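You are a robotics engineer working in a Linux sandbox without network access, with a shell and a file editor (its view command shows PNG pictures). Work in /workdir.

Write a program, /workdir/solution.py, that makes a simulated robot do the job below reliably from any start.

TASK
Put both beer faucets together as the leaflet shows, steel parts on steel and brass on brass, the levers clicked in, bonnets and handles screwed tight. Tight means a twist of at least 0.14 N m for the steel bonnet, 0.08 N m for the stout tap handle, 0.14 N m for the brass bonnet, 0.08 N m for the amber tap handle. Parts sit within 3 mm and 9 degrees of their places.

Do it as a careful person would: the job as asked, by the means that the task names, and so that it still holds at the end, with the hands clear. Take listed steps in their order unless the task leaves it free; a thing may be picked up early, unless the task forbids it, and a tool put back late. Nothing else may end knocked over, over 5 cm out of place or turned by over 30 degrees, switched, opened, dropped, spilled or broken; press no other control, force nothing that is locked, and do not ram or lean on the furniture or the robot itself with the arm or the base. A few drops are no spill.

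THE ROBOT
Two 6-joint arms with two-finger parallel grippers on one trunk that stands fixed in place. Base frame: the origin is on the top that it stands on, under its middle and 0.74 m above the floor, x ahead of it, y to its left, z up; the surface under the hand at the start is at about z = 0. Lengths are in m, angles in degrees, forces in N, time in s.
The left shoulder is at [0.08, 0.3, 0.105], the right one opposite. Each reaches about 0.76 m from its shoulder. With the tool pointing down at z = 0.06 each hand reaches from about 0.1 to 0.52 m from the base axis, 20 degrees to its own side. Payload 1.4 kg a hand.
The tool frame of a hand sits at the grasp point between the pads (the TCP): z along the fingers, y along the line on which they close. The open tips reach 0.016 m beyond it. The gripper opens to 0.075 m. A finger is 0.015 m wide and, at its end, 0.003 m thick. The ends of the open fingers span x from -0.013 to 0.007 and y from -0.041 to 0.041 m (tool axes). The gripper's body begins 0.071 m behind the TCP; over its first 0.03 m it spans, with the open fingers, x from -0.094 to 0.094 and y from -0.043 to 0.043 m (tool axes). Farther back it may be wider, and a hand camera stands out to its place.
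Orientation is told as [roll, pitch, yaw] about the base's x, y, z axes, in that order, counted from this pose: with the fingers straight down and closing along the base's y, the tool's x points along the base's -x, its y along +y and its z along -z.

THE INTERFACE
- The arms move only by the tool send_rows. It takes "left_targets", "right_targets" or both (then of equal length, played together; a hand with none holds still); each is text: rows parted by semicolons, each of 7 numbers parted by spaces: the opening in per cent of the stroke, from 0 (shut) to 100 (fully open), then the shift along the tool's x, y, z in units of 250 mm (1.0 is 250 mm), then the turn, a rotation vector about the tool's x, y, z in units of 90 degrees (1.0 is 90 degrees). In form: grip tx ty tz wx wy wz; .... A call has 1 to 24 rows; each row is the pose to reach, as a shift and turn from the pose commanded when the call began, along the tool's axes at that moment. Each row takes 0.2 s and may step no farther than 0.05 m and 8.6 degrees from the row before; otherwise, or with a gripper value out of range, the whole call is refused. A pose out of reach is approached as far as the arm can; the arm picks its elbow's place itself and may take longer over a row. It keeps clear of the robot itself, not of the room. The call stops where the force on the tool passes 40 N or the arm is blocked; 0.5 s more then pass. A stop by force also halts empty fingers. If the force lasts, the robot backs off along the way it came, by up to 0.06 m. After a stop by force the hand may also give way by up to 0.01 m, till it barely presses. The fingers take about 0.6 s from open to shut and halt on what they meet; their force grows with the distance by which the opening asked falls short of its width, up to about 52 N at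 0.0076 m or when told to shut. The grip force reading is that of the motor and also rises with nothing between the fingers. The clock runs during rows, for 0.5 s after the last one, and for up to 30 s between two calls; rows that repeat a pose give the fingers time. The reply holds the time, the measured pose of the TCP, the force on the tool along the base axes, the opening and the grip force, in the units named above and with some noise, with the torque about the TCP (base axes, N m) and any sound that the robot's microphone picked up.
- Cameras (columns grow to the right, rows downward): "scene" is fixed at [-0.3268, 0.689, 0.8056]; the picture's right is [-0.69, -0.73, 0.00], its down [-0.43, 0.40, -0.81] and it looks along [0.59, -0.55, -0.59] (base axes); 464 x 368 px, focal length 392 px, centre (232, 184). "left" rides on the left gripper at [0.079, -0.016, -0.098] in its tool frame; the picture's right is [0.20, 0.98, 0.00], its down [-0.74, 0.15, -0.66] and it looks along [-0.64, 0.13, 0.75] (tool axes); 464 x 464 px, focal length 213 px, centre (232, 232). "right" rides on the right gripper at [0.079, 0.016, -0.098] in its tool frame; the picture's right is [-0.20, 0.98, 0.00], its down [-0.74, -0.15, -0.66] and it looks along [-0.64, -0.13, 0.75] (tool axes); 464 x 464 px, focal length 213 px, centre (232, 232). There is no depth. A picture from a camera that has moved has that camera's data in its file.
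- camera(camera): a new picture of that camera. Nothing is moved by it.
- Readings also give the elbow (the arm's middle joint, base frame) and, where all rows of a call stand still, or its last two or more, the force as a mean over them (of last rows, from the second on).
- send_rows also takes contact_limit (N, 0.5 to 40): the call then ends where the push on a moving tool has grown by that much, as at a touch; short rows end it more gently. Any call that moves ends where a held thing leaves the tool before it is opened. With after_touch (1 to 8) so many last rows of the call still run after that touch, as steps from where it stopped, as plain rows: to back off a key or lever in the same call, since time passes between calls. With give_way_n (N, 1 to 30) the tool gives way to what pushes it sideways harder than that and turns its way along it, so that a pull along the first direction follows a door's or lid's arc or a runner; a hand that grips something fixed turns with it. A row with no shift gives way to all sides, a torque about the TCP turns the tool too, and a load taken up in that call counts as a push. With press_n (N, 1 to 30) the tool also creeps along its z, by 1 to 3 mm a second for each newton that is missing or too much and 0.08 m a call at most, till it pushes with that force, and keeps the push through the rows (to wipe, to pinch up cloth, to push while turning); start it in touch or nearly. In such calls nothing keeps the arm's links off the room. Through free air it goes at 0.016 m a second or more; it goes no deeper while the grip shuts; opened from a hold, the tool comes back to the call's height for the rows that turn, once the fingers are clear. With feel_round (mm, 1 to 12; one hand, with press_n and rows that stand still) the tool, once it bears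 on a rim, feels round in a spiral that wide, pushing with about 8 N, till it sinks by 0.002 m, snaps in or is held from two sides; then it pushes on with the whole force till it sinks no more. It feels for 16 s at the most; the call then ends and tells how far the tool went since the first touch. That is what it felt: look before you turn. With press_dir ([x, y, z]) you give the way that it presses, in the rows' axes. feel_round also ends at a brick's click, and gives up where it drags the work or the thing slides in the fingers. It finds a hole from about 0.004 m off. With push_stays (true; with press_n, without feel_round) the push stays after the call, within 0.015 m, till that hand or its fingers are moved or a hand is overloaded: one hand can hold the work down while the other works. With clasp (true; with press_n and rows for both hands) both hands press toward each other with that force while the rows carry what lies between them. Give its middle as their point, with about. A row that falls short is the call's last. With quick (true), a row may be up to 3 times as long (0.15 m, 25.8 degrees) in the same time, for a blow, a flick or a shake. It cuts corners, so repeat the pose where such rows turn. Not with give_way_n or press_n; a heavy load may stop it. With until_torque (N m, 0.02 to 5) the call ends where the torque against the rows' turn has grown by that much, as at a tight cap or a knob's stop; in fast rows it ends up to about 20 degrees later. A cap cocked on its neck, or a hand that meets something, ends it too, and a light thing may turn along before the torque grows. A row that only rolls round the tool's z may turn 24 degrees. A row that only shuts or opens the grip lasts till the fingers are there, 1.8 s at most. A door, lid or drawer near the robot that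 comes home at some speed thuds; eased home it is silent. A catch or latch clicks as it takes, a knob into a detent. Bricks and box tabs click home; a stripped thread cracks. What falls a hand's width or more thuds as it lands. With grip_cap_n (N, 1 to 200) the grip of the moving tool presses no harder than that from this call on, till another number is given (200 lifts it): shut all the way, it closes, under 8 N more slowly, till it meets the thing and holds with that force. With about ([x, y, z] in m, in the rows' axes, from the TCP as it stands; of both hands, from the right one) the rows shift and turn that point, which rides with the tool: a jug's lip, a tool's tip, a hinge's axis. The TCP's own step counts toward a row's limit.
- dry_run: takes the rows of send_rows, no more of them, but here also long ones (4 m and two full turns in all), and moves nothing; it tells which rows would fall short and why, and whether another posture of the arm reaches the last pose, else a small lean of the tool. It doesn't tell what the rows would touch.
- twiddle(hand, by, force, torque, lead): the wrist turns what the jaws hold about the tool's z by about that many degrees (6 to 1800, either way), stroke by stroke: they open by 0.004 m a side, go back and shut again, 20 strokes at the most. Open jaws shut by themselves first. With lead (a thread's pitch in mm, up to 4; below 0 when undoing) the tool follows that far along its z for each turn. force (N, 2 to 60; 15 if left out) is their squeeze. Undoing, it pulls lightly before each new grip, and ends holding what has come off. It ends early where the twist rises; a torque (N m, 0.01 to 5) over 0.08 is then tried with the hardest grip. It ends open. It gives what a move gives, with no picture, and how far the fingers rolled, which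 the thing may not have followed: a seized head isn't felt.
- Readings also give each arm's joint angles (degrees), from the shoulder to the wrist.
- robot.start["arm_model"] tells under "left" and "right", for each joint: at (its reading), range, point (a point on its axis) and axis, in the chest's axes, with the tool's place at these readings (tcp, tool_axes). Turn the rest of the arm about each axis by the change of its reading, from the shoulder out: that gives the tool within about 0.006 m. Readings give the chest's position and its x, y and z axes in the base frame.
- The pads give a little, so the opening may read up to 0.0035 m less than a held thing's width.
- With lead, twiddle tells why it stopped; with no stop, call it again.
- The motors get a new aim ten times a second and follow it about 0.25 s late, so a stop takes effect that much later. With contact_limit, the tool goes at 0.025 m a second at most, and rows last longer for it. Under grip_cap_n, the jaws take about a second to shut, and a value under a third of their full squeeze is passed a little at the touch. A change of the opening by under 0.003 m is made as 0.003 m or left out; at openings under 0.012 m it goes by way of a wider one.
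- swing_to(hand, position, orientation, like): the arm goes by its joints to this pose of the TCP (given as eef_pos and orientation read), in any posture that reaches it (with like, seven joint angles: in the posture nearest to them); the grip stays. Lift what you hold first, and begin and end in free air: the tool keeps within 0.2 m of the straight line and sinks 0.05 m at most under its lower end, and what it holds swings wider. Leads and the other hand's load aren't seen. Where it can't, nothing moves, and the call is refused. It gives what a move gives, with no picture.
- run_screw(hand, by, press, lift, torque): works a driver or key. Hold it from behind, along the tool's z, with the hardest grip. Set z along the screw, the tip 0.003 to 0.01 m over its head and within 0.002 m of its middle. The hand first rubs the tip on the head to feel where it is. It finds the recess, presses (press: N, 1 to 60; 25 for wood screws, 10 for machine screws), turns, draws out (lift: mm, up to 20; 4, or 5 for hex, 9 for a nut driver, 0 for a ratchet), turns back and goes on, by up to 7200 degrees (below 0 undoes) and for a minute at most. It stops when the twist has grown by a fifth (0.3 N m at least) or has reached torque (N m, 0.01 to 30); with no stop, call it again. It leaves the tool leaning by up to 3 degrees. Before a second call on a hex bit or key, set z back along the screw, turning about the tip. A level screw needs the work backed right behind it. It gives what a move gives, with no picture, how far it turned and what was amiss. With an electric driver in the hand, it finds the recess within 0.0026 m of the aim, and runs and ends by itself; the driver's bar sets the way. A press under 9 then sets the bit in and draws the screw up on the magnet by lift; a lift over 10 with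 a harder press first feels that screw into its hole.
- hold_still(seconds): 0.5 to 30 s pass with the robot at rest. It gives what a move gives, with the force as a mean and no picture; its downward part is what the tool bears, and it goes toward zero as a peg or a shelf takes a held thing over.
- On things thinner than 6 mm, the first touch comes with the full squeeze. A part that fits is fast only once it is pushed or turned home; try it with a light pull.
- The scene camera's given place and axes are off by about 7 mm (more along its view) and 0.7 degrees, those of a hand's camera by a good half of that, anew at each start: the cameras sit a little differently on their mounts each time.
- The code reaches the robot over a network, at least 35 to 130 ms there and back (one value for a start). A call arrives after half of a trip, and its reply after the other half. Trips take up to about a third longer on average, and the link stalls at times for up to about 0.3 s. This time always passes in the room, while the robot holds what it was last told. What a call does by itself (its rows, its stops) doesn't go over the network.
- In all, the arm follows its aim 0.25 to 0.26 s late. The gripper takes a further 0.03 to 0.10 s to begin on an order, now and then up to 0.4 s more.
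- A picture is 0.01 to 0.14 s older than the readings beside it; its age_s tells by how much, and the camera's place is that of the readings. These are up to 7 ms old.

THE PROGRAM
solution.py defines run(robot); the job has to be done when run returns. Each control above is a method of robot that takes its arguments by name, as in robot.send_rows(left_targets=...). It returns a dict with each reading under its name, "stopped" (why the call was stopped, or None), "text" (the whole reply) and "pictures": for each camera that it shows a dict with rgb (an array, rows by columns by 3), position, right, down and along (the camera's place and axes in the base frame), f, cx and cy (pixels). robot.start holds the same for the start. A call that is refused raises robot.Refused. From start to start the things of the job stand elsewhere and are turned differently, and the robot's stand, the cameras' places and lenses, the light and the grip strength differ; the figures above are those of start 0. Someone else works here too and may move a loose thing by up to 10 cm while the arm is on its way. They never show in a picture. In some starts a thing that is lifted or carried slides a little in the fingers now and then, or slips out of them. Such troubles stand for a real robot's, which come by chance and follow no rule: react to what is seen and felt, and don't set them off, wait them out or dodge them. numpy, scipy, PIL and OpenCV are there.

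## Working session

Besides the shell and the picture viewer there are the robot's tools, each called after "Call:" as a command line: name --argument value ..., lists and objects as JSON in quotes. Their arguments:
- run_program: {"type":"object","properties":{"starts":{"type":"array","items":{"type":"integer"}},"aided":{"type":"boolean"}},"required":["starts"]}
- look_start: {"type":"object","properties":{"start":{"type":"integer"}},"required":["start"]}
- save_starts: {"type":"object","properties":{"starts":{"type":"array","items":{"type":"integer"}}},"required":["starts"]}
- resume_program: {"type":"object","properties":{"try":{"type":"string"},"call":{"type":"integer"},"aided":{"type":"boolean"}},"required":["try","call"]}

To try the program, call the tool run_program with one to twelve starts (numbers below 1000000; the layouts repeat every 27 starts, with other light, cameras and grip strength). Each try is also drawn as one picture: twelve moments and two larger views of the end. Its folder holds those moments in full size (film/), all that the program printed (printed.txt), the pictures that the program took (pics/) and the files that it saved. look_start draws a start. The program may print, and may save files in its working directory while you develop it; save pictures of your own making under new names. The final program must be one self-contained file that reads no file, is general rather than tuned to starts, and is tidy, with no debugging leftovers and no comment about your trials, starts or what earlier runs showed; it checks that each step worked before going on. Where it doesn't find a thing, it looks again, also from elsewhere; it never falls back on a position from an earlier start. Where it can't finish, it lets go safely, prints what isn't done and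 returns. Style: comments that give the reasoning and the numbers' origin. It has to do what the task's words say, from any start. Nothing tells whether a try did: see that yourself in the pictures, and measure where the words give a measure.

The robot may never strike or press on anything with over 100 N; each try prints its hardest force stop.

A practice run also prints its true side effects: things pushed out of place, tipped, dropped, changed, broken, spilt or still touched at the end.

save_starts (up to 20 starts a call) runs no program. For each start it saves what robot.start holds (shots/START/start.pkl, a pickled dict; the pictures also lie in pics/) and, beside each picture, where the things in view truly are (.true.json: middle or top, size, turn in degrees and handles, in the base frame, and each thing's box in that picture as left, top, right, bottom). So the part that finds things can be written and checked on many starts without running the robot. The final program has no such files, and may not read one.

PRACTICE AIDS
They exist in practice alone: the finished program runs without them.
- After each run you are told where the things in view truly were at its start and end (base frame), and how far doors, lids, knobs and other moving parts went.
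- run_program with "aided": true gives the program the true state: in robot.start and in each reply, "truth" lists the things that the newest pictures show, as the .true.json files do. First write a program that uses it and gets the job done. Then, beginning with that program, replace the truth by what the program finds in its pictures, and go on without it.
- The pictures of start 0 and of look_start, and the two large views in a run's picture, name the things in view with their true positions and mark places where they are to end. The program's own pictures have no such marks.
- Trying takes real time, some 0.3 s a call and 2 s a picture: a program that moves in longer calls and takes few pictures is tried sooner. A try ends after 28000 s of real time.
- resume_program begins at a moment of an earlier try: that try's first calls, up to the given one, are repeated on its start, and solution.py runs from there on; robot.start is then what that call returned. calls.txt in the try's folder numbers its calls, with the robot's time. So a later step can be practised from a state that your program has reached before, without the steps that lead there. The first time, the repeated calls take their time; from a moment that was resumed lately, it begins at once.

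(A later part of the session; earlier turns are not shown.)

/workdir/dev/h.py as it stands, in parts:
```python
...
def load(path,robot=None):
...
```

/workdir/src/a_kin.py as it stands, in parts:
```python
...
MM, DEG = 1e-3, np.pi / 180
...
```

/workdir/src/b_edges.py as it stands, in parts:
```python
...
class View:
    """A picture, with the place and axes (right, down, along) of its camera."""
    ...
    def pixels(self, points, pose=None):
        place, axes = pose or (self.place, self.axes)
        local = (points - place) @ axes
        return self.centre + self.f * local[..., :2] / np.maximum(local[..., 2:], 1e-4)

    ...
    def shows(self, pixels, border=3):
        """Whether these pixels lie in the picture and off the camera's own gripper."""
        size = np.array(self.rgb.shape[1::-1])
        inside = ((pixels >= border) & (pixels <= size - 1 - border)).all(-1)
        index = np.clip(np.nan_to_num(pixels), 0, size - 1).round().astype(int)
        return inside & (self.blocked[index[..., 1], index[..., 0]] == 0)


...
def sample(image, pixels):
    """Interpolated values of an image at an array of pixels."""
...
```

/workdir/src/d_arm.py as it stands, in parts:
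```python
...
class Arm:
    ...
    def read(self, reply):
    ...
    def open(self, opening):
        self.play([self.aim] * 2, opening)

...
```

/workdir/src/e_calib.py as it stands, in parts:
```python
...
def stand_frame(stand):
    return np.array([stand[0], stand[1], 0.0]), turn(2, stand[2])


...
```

Call:
run_program --starts '[21,22,23,24]'

```text
start 21: the program ran to its end; ended at 3263 s after 3069 calls; force stops 0; side effects: none; picture: runs/080_start21/film.png
truly, at the start (base frame, m): bearing cup middle [0.011, 0.108, 0.006], turned -163.0 degrees; steel collar middle [0.112, 0.376, 0.007], turned 97.0 degrees; bearing cup middle [0.187, -0.298, 0.006], turned -159.0 degrees; brass collar middle [-0.049, -0.262, 0.007], turned -43.0 degrees; steel lever middle [0.098, -0.062, 0.016], turned -146.0 degrees; steel bonnet middle [0.261, -0.316, 0.009], turned -115.0 degrees; stout tap handle middle [0.325, 0.222, 0.011], turned -51.0 degrees; brass lever middle [0.32, 0.288, 0.007], turned 83.0 degrees; brass bonnet middle [-0.035, 0.333, 0.009], turned -18.0 degrees; amber tap handle middle [0.313, -0.199, 0.011], turned 3.0 degrees; leaflet middle [0.479, 0.421, 0.133], turned -72.0 degrees; drying board middle [0.24, -0.185, 0.014], turned -70.0 degrees; drying board middle [0.25, 0.286, 0.014], turned -86.0 degrees; faucet parts card middle [0.499, -0.237, 0.142], turned -113.0 degrees
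truly, at the end (base frame, m): steel collar middle [0.112, 0.376, 0.007], turned 97.0 degrees; brass collar middle [-0.049, -0.262, 0.007], turned -43.0 degrees; steel lever middle [0.204, -0.402, 0.007], turned 50.0 degrees; steel bonnet middle [0.261, -0.316, 0.009], turned -115.0 degrees; stout tap handle middle [0.391, 0.081, 0.011], turned -39.0 degrees; brass bonnet middle [-0.035, 0.333, 0.009], turned -18.0 degrees; amber tap handle middle [0.366, -0.114, 0.012], turned -54.0 degrees; drying board middle [0.25, 0.286, 0.014], turned -86.0 degrees; leaflet middle [0.479, 0.421, 0.133], turned -72.0 degrees; faucet parts card middle [0.499, -0.237, 0.142], turned -113.0 degrees; drying board middle [0.24, -0.185, 0.014], turned -70.0 degrees
Mishap: the steel lever is where no hand can get at it.
Mishap: the steel lever is where no hand can get at it.
Mishap: the steel lever isn't where it was seen.
Mishap: the steel lever isn't where it was seen.
Mishap: the steel lever isn't where it was seen.
Mishap: the steel lever isn't where it was seen.
Mishap: the steel lever isn't where it was seen.
Mishap: the steel lever isn't where it was seen.
Mishap: the steel lever isn't where it was seen.
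Mishap: the steel lever isn't where it was seen.
Mishap: the steel lever wasn't in the jaws (14.0 mm).
Mishap: the brass bonnet can't be found.
Mishap: the brass bonnet can't be found.
Mishap: the steel lever isn't where it was seen.
Mishap: the brass bonnet can't be found.
Mishap: the brass bonnet can't be found.
Mishap: the brass bonnet can't be found.
Mishap: the brass bonnet can't be found.
Mishap: the brass bonnet can't be found.
Mishap: the brass bonnet can't be found.
Not done on the steel faucet: lever, cup, bonnet, collar, handle.
Not done on the brass faucet: bonnet, collar, handle.

start 22: the program ran to its end; ended at 2048 s after 1191 calls; force stops 0; side effects: none; picture: runs/080_start22/film.png
truly, at the start (base frame, m): bearing cup middle [0.426, -0.204, 0.006], turned 71.0 degrees; stout tap handle middle [0.304, 0.423, 0.011], turned 82.0 degrees; brass lever middle [0.428, 0.138, 0.007], turned -88.0 degrees; brass bonnet middle [0.372, 0.203, 0.009], turned -168.0 degrees; amber tap handle middle [0.239, -0.141, 0.011], turned 44.0 degrees; drying board middle [0.309, 0.342, 0.014], turned -115.0 degrees; drying board middle [0.36, -0.205, 0.014], turned -90.0 degrees; leaflet middle [0.59, 0.392, 0.133], turned -81.0 degrees; faucet parts card middle [0.611, -0.201, 0.142], turned -93.0 degrees
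truly, at the end (base frame, m): steel collar middle [0.235, 0.111, 0.147], turned 158.0 degrees; brass collar middle [0.235, -0.01, 0.147], turned 43.0 degrees; steel bonnet middle [0.235, 0.11, 0.132], turned 36.0 degrees; stout tap handle middle [0.236, 0.11, 0.207], turned -66.0 degrees; brass bonnet middle [0.235, -0.01, 0.132], turned -123.0 degrees; amber tap handle middle [0.234, -0.011, 0.207], turned 150.0 degrees; drying board middle [0.309, 0.342, 0.014], turned -115.0 degrees; drying board middle [0.36, -0.205, 0.014], turned -90.0 degrees; leaflet middle [0.59, 0.392, 0.133], turned -81.0 degrees; faucet parts card middle [0.611, -0.201, 0.142], turned -93.0 degrees
The steel faucet is put together.
The brass faucet is put together.

start 23: the program ran to its end; ended at 493 s after 753 calls; force stops 0; side effects: none; picture: runs/080_start23/film.png
truly, at the start (base frame, m): lever seat middle [0.488, 0.377, 0.005], turned 70.0 degrees; bearing cup middle [0.594, 0.41, 0.006], turned -125.0 degrees; steel collar middle [0.579, 0.457, 0.007], turned -113.0 degrees; steel bonnet middle [0.157, -0.03, 0.009], turned 36.0 degrees; stout tap handle middle [0.568, 0.513, 0.011], turned -35.0 degrees; brass lever middle [0.461, 0.475, 0.007], turned -60.0 degrees; brass bonnet middle [0.426, 0.389, 0.009], turned -103.0 degrees; amber tap handle middle [0.213, -0.158, 0.011], turned -154.0 degrees; drying board middle [0.247, -0.047, 0.014], turned -128.0 degrees; faucet parts card middle [0.492, -0.043, 0.018], turned -33.0 degrees
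truly, at the end (base frame, m): lever seat middle [0.488, 0.377, 0.005], turned 70.0 degrees; bearing cup middle [0.594, 0.41, 0.006], turned -125.0 degrees; steel collar middle [0.579, 0.457, 0.007], turned -113.0 degrees; lever seat middle [0.17, 0.027, 0.005], turned -120.0 degrees; steel lever middle [0.361, 0.023, 0.007], turned 50.0 degrees; steel bonnet middle [0.157, -0.03, 0.009], turned 36.0 degrees; stout tap handle middle [0.568, 0.513, 0.011], turned -35.0 degrees; brass lever middle [0.461, 0.475, 0.007], turned -60.0 degrees; brass bonnet middle [0.426, 0.389, 0.009], turned -103.0 degrees; amber tap handle middle [0.213, -0.158, 0.011], turned -154.0 degrees; drying board middle [0.247, -0.047, 0.014], turned -128.0 degrees; drying board middle [0.612, 0.315, 0.014], turned -135.0 degrees
Mishap: the left camera can't make out the faucet stand.
Mishap: the left camera can't make out the faucet stand.
Mishap: the left camera can't make out the faucet stand.
Mishap: the left camera can't make out the faucet stand.
Mishap: the left camera can't make out the faucet stand.
Mishap: the left camera can't make out the faucet stand.
Mishap: the left camera can't make out the faucet stand.
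Mishap: the left camera can't make out the faucet stand.
Mishap: the left camera can't make out the faucet stand.
Mishap: the left camera can't make out the faucet stand.
Not done: nothing is fitted, as the table couldn't be made out.

start 24: the program ran to its end; ended at 488 s after 753 calls; force stops 0; side effects: none; picture: runs/080_start24/film.png
truly, at the start (base frame, m): lever seat middle [0.406, 0.362, 0.005], turned 2.0 degrees; bearing cup middle [0.259, 0.32, 0.006], turned 151.0 degrees; steel collar middle [0.306, 0.326, 0.007], turned 47.0 degrees; bearing cup middle [0.3, -0.155, 0.006], turned 91.0 degrees; steel lever middle [0.141, 0.078, 0.007], turned 105.0 degrees; steel bonnet middle [0.102, 0.104, 0.009], turned -165.0 degrees; stout tap handle middle [0.454, 0.403, 0.011], turned 35.0 degrees; brass lever middle [0.576, 0.196, 0.007], turned 51.0 degrees; brass bonnet middle [0.337, 0.515, 0.009], turned 68.0 degrees; amber tap handle middle [0.132, 0.043, 0.011], turned 60.0 degrees; faucet parts card middle [0.44, -0.221, 0.142], turned -151.0 degrees; drying board middle [0.213, 0.004, 0.014], turned -108.0 degrees; drying board middle [0.612, 0.315, 0.014], turned -135.0 degrees
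truly, at the end (base frame, m): bearing cup middle [0.259, 0.32, 0.006], turned 151.0 degrees; steel collar middle [0.306, 0.326, 0.007], turned 47.0 degrees; lever seat middle [0.189, 0.139, 0.005], turned 108.0 degrees; bearing cup middle [0.297, -0.152, 0.006], turned 92.0 degrees; steel lever middle [0.141, 0.078, 0.007], turned 105.0 degrees; steel bonnet middle [0.102, 0.104, 0.009], turned -165.0 degrees; stout tap handle middle [0.454, 0.403, 0.011], turned 35.0 degrees; brass lever middle [0.576, 0.196, 0.007], turned 51.0 degrees; brass bonnet middle [0.337, 0.515, 0.009], turned 68.0 degrees; amber tap handle middle [0.132, 0.043, 0.011], turned 60.0 degrees; faucet parts card middle [0.441, -0.19, 0.142], turned -163.0 degrees; drying board middle [0.612, 0.315, 0.014], turned -135.0 degrees; drying board middle [0.213, 0.004, 0.014], turned -108.0 degrees
Mishap: the left camera can't make out the faucet stand.
Mishap: the left camera can't make out the faucet stand.
Mishap: the left camera can't make out the faucet stand.
Mishap: the left camera can't make out the faucet stand.
Mishap: the left camera can't make out the faucet stand.
Mishap: the left camera can't make out the faucet stand.
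Mishap: the left camera can't make out the faucet stand.
Mishap: the left camera can't make out the faucet stand.
Mishap: the left camera can't make out the faucet stand.
Mishap: the left camera can't make out the faucet stand.
Not done: nothing is fitted, as the table couldn't be made out.
```

View /workdir/runs/080_start23/film.png

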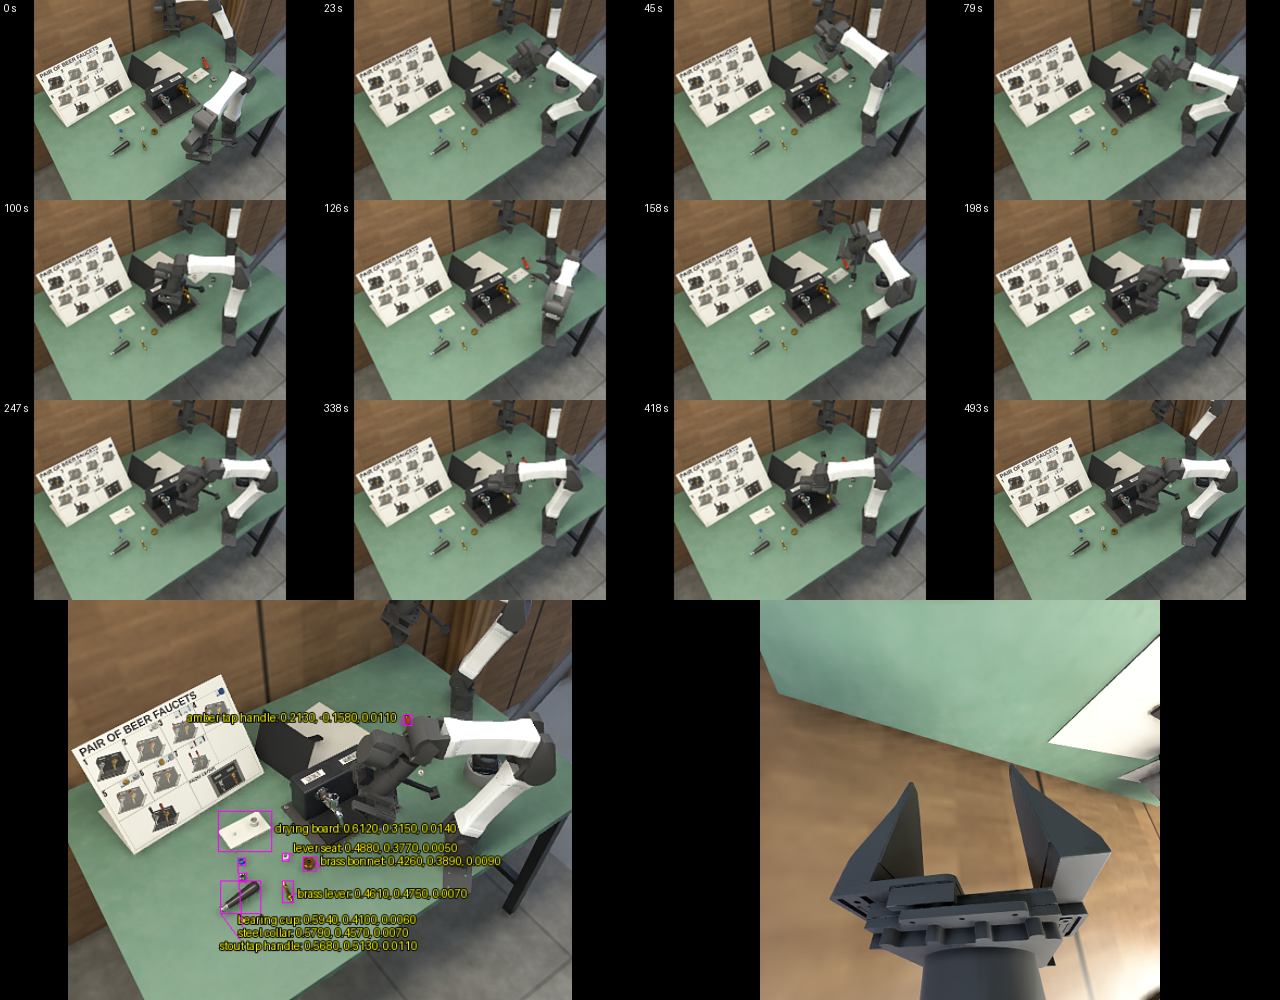

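View /workdir/runs/080_start24/film.png

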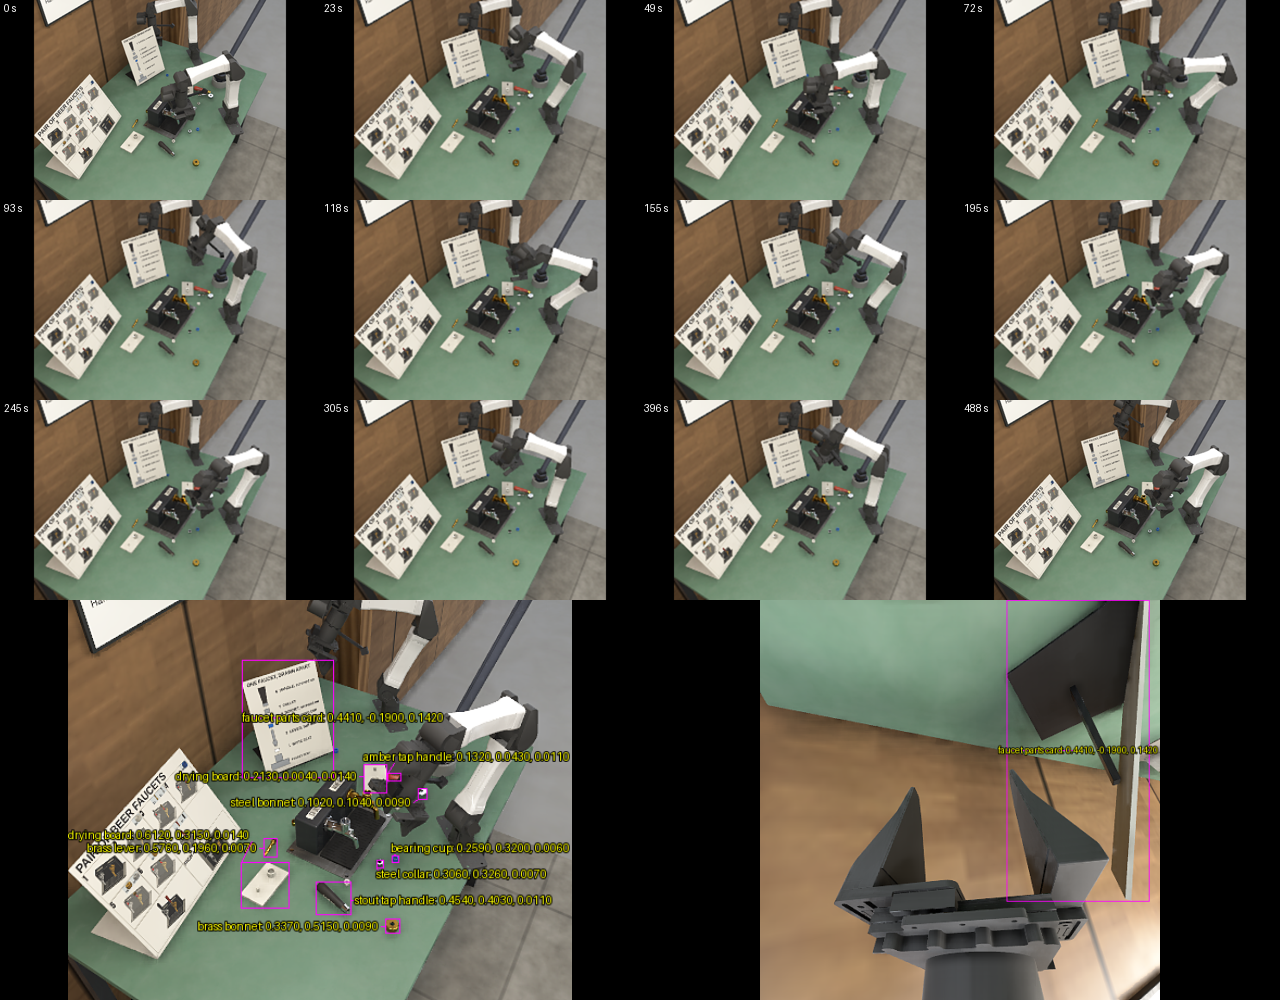

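View /workdir/runs/080_start21/film.png

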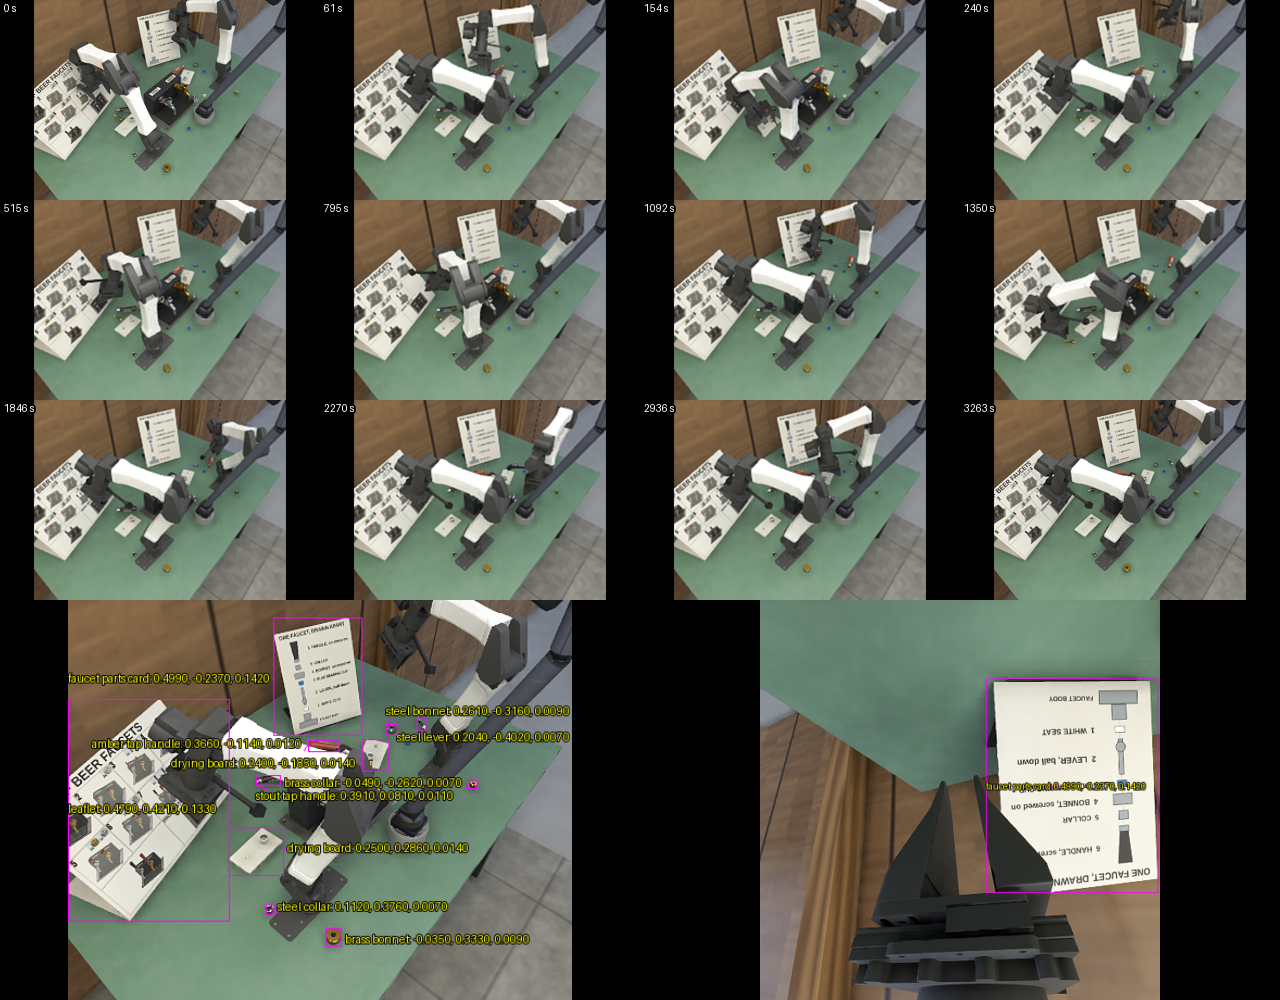

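Call:
save_starts --starts '[21,23,24,25,26,34,48,50,51,52,53]'

```text
shots/21: start.pkl, pics/000_scene.true.json, pics/000_right.true.json, pics/000_left.true.json
shots/23: start.pkl, pics/000_scene.true.json, pics/000_right.true.json, pics/000_left.true.json
shots/24: start.pkl, pics/000_scene.true.json, pics/000_right.true.json, pics/000_left.true.json
shots/25: start.pkl, pics/000_scene.true.json, pics/000_right.true.json, pics/000_left.true.json
shots/26: start.pkl, pics/000_scene.true.json, pics/000_right.true.json, pics/000_left.true.json
start 34: the simulator could not run this start; take another
shots/48: start.pkl, pics/000_scene.true.json, pics/000_right.true.json, pics/000_left.true.json
shots/50: start.pkl, pics/000_scene.true.json, pics/000_right.true.json, pics/000_left.true.json
shots/51: start.pkl, pics/000_scene.true.json, pics/000_right.true.json, pics/000_left.true.json
shots/52: start.pkl, pics/000_scene.true.json, pics/000_right.true.json, pics/000_left.true.json
shots/53: start.pkl, pics/000_scene.true.json, pics/000_right.true.json, pics/000_left.true.json
```

```bash
cd /workdir; ls shots; python3 - <<'EOF'
import pickle,json,cv2,numpy as np
for k in (21,23,24,25,26,48,50,51,52,53):
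    s=pickle.load(open(f'shots/{k}/start.pkl','rb')); p=s['pictures']['scene']
    print(k,'L',s['left_eef_pos'],s['left_orientation'],'R',s['right_eef_pos'],s['right_orientation'],'cam',np.round(p['position'],2),np.round(p['along'],2))
    T={}
    for c in('scene','left','right'):
        d=json.load(open(f'shots/{k}/pics/000_{c}.true.json')); d=d['things'] if isinstance(d,dict) else d
        for t in d: T[(t['name'],tuple(t['centre']))]=t
    if k in(25,26): print('   ',[(t['name'],t['centre'],t['yaw']) for t in T.values()])
    else: print('   ',[(t['name'],t['centre'],t['yaw'],t['tilt']) for t in T.values() if 'card' in t['name'] or 'leaf' in t['name']])
print([t for t in T.values() if 'card' in t['name'] or 'leaf' in t['name']])
rows=[]
for k in (21,23,24,25,26):
    ims=[cv2.imread(f'shots/{k}/pics/000_{c}.png') for c in('scene','left','right')]
    rows.append(np.hstack([ims[0]]+[cv2.resize(i,(368,368),interpolation=cv2.INTER_AREA) for i in ims[1:]]))
cv2.imwrite('tmp/m.png',np.vstack(rows))
EOF
```

```text
0
1
10
11
12
13
2
21
23
24
25
26
3
4
48
5
50
51
52
53
6
8
9
21 L [0.3974, 0.2964, 0.1189] [-0.3, 0.8, 0.0] R [0.3063, -0.2965, 0.1244] [0.4, 0.9, 0.0] cam [-0.27  0.64  0.87] [ 0.44 -0.5  -0.75]
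    [('leaflet', [0.479, 0.421, 0.133], -72.0, 0), ('faucet parts card', [0.499, -0.237, 0.142], -113.0, 0)]
23 L [0.1606, 0.542, 0.1257] [0.7, 0.1, 0.0] R [0.3977, -0.2959, 0.1209] [0.3, 1.4, -0.1] cam [0.26 1.13 1.16] [ 0.11 -0.64 -0.76]
    [('faucet parts card', [0.492, -0.043, 0.018], -33.0, 112)]
24 L [0.3053, 0.2961, 0.1214] [-0.5, 0.7, -0.1] R [0.2926, -0.3761, 0.1248] [0.6, 1.0, -0.3] cam [0.67 1.17 1.16] [-0.17 -0.67 -0.72]
    [('faucet parts card', [0.44, -0.221, 0.142], -151.0, 0)]
25 L [0.3974, 0.2956, 0.1154] [-0.4, 0.8, 0.0] R [0.398, -0.2967, 0.1206] [0.3, 1.5, -0.1] cam [-0.25  0.85  0.7 ] [ 0.49 -0.67 -0.56]
    [('lever seat', [0.094, 0.05, 0.005], -14.0), ('bearing cup', [0.278, 0.334, 0.006], -36.0), ('steel collar', [0.12, 0.417, 0.007], -27.0), ('lever seat', [0.45, -0.206, 0.005], -87.0), ('brass collar', [0.477, -0.082, 0.007], -35.0), ('steel lever', [0.177, -0.213, 0.007], -12.0), ('steel bonnet', [0.526, -0.031, 0.009], 111.0), ('stout tap handle', [0.267, 0.249, 0.011], 170.0), ('brass lever', [0.2, 0.41, 0.007], -47.0), ('brass bonnet', [0.429, 0.139, 0.009], 127.0), ('amber tap handle', [0.227, -0.285, 0.011], 98.0), ('drying board', [0.36, 0.305, 0.014], -90.0), ('drying board', [0.36, -0.205, 0.014], -90.0), ('leaflet', [0.543, 0.423, 0.133], -80.0), ('faucet parts card', [0.613, -0.273, 0.142], -115.0)]
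26 L [0.3943, 0.2957, 0.1171] [-0.4, 1.5, 0.0] R [0.3965, -0.296, 0.1212] [0.4, 1.8, 0.1] cam [-0.39  0.76  0.5 ] [ 0.72 -0.61 -0.33]
    [('lever seat', [0.431, 0.134, 0.005], -1.0), ('bearing cup', [0.134, 0.033, 0.006], 178.0), ('steel collar', [0.258, 0.235, 0.007], 180.0), ('lever seat', [0.439, -0.265, 0.005], 163.0), ('bearing cup', [0.222, -0.226, 0.006], -56.0), ('brass collar', [0.267, -0.148, 0.007], 123.0), ('stout tap handle', [0.166, 0.222, 0.011], -12.0), ('brass lever', [0.182, 0.125, 0.011], -84.0), ('brass bonnet', [0.268, 0.345, 0.009], -106.0), ('amber tap handle', [0.141, -0.075, 0.011], -6.0), ('drying board', [0.36, 0.305, 0.014], -90.0), ('drying board', [0.36, -0.205, 0.014], -90.0), ('faucet parts card', [0.556, -0.32, 0.142], -94.0), ('leaflet', [0.574, 0.388, 0.133], -77.0)]
48 L [0.3972, 0.2963, 0.1191] [-0.3, 0.8, 0.0] R [0.3064, -0.2966, 0.1244] [0.4, 0.9, 0.0] cam [-0.15  0.82  0.75] [ 0.33 -0.69 -0.64]
    [('leaflet', [0.479, 0.421, 0.133], -72.0, 0), ('faucet parts card', [0.499, -0.237, 0.142], -113.0, 0)]
50 L [0.1601, 0.542, 0.1256] [0.7, 0.1, 0.0] R [0.3977, -0.2959, 0.1209] [0.4, 1.4, -0.1] cam [-0.4  -0.07  0.69] [ 0.78  0.22 -0.59]
    [('faucet parts card', [0.492, -0.043, 0.018], -33.0, 112)]
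51 L [0.3052, 0.296, 0.126] [-0.5, 0.7, -0.1] R [0.2925, -0.3765, 0.1294] [0.3, 0.0, -0.6] cam [0.59 0.99 0.85] [-0.14 -0.72 -0.68]
    [('faucet parts card', [0.44, -0.221, 0.142], -151.0, 0)]
52 L [0.3972, 0.2959, 0.1157] [-0.4, 0.8, 0.0] R [0.3979, -0.2965, 0.1206] [0.3, 1.4, -0.1] cam [-0.09  0.01  0.62] [ 0.51  0.05 -0.86]
    [('leaflet', [0.543, 0.423, 0.133], -80.0, 0), ('faucet parts card', [0.613, -0.273, 0.142], -115.0, 0)]
53 L [0.3941, 0.2957, 0.1172] [-0.4, 1.6, 0.0] R [0.3964, -0.2959, 0.1211] [0.4, 1.8, 0.1] cam [-0.09  0.01  0.62] [ 0.5   0.04 -0.86]
    [('faucet parts card', [0.556, -0.32, 0.142], -94.0, 0), ('leaflet', [0.574, 0.388, 0.133], -77.0, 0)]
[{'name': 'faucet parts card', 'centre': [0.556, -0.32, 0.142], 'size': [0.24, 0.15, 0.284], 'yaw': -94.0, 'tilt': 0, 'foot_top_z': [0.0, 0.284], 'box': [115, 209, 422, 464]}, {'name': 'leaflet', 'centre': [0.574, 0.388, 0.133], 'size': [0.42, 0.193, 0.265], 'yaw': -77.0, 'tilt': 0, 'foot_top_z': [0.0, 0.265]}]
```

View /workdir/tmp/m.png

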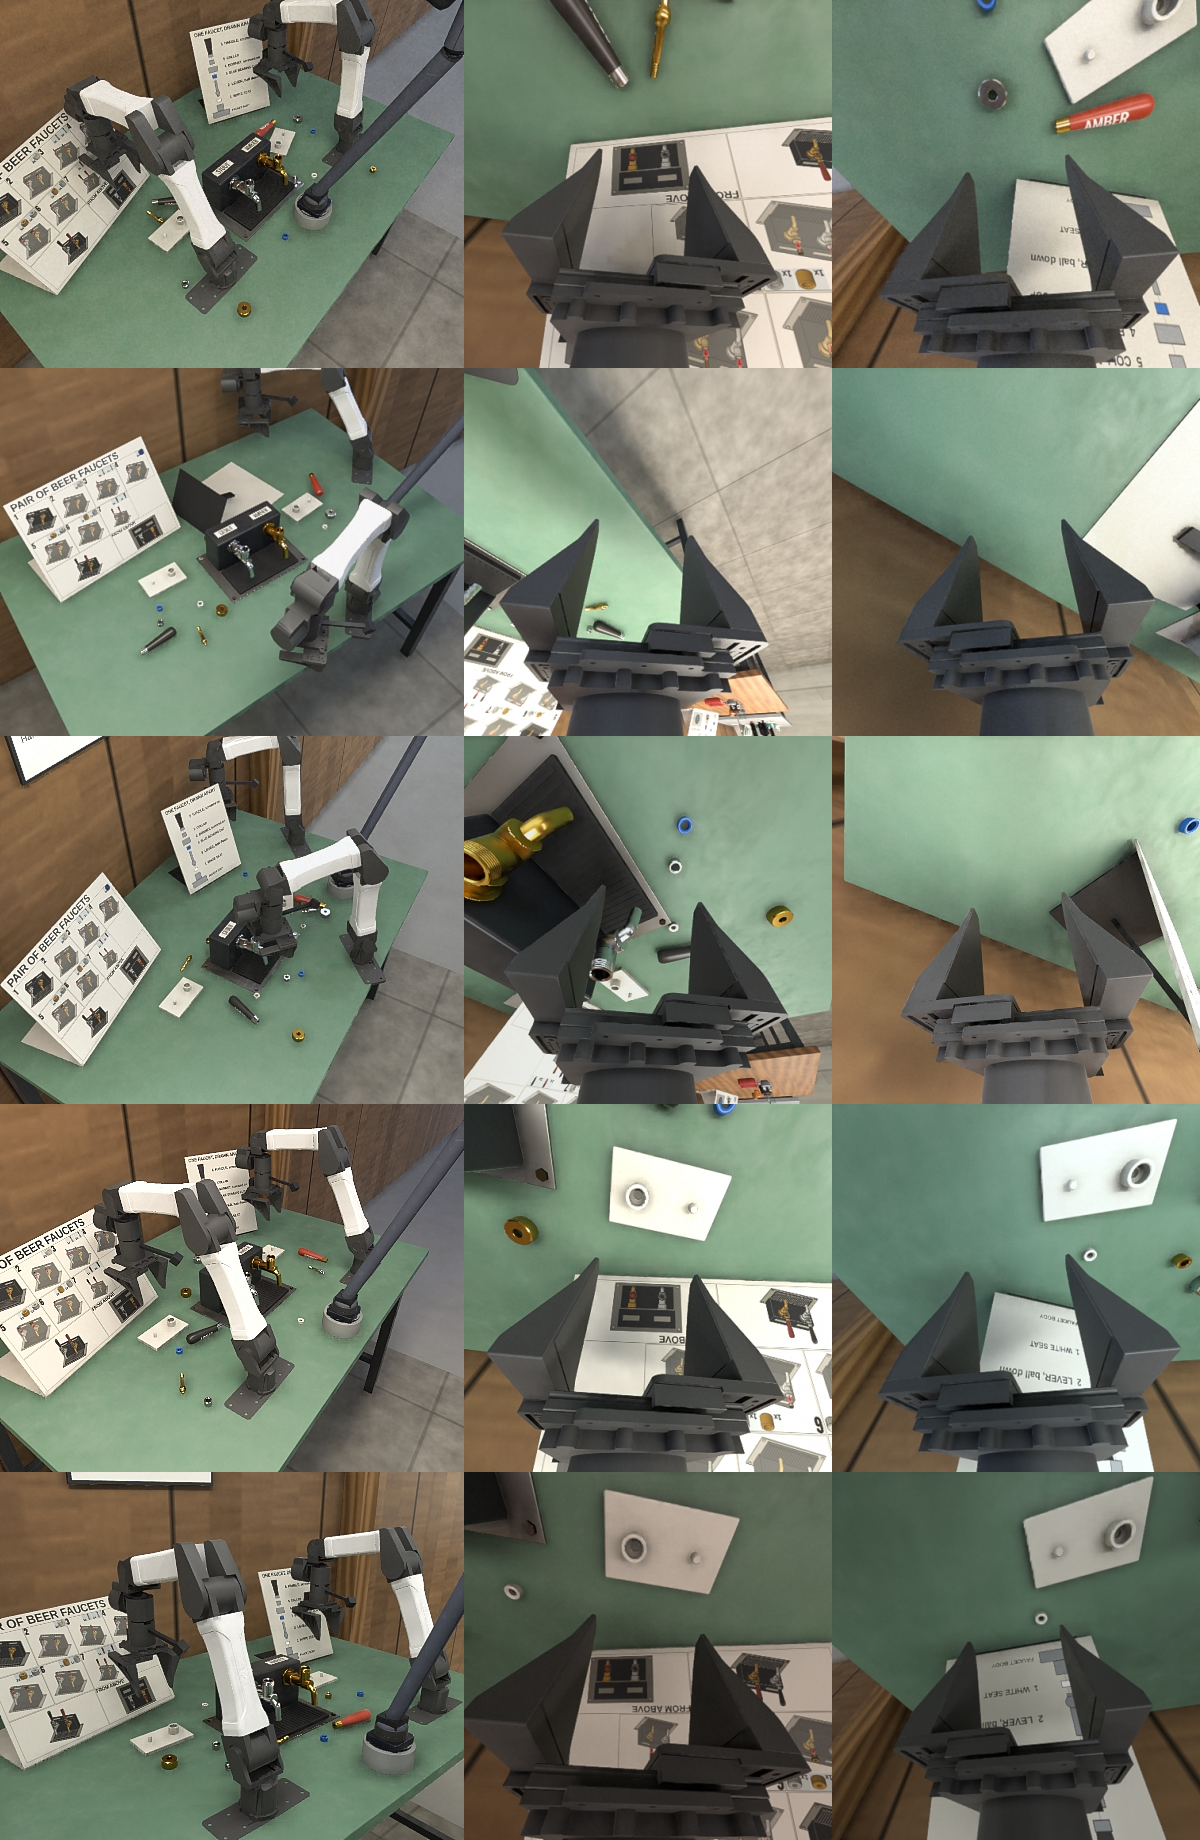

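```bash
cd /workdir; cp -r src tmp/src_ctx13b; cat > dev/an29.py <<'EOF'
exec(open('/workdir/dev/lib.py').read())
ST={21:(0.1675,0.05,0),23:(0.373,0.193,-45*DEG),24:(0.373,0.193,-45*DEG),25:(0.2775,0.05,0)}
out=[]
for k,st in ST.items():
    s=pickle.load(open(f'/workdir/shots/{k}/start.pkl','rb')); v=View(s['pictures']['scene']); p,a=stand_frame(np.array(st))
    X,Y=np.meshgrid(np.arange(0.7,-0.6,-0.003),np.arange(0.9,-0.9,-0.003),indexing='ij'); P=np.dstack([X,Y,0*X])@a.T+p
    px=v.pixels(P); im=(sample(v.rgb,px)*v.shows(px)[...,None])[...,::-1].astype(np.uint8).copy()
    for g in np.arange(-0.8,0.81,0.1):
        for h in np.arange(-0.5,0.61,0.1): cv2.circle(im,(round((0.9-g)/0.003),round((0.7-h)/0.003)),3 if abs(g)+abs(h)<0.01 else 1,(0,0,255),-1)
    out.append(im)
cv2.imwrite('/workdir/tmp/m.png',np.vstack([np.hstack(out[:2]),np.hstack(out[2:])]))
EOF
python3 dev/an29.py; grep -n "STAND_GUESS\|TABLE_SPOTS\|TABLE_EDGE\|\.cards\|card_solid\|CORNER\b\|\.SIZE" src/*.py | cut -c1-140
```

```text
src/e_calib.py:8:STAND_GUESS = np.array([0.27, 0.0, 0.0])  # x, y, yaw: midway between the arms
src/e_calib.py:59:    places = np.stack(np.meshgrid(xs, ys, [0]), -1).reshape(-1, 1, 3) + STAND_GUESS * [1, 1, 0]
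src/e_calib.py:78:        self.stand = STAND_GUESS.copy()
src/e_calib.py:118:        prior = np.r_[STAND_GUESS, np.zeros(2 * len(ERROR_SPREAD))]
src/f_find.py:21:    on_table = level_distance(view.on_level(pixels, 0), STAND_GUESS) < 0.5
src/f_find.py:211:    CORNER, SIZE = np.array([-0.07, -0.54]), (831, 531)  # rows run along x, columns along y
src/f_find.py:215:        rows, columns = np.indices(self.SIZE[::-1])
src/f_find.py:216:        self.points = np.dstack([self.CORNER + self.CELL * np.dstack([rows, columns]), 0 * rows])
src/f_find.py:221:            total = np.zeros(self.SIZE[::-1] + (len(PAINTS) + 1,), np.float32)
src/f_find.py:229:                                 np.r_[self.CORNER, z] - view.place]
src/f_find.py:233:                        layers[..., first:first + 4], camera @ to_plane, self.SIZE,
src/f_find.py:239:        return (points[:, 1::-1] - self.CORNER[::-1]) / self.CELL
src/f_find.py:242:        mask = np.zeros(self.SIZE[::-1], np.uint8)
src/f_find.py:354:def card_solid(footprint):
src/g_scene.py:9:TABLE_SPOTS = np.stack(np.meshgrid(np.arange(-0.01, 0.535, 0.015), np.arange(-0.465, 0.47, 0.015),
src/g_scene.py:11:TABLE_EDGE = Solid.box((-0.2, -0.7, 0), (-0.035, 0.7, 0.03))
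src/g_scene.py:23:        self.cards, self.boards = [], []
src/g_scene.py:48:        bodies += [card_solid(card).hull(3 * MM) for card in self.cards]
src/g_scene.py:167:        self.cards = self.cards or find_cards(map_)
src/g_scene.py:168:        if self.cards:
src/g_scene.py:169:            self.room.solids["cards"] = [card_solid(card) for card in self.cards]
src/g_scene.py:170:        known = self.room.solids["stand"] + self.robot_feet() + self.cards
src/g_scene.py:194:                known = self.cards + [TABLE_EDGE] + [solid for other in self.loose_parts()
src/g_scene.py:205:        map_ = Map(self.survey(TABLE_SPOTS[level_distance(TABLE_SPOTS, middle) < 0.15]))
src/h_plan.py:254:        spots, known, lies = TABLE_SPOTS[::7], {}, part.is_rod or abs(hold.lean) > 50 * DEG
src/j_job.py:56:        scene.take_stock(scene.survey(TABLE_SPOTS, views))
src/j_job.py:419:            scene.take_stock(scene.survey(TABLE_SPOTS))
```

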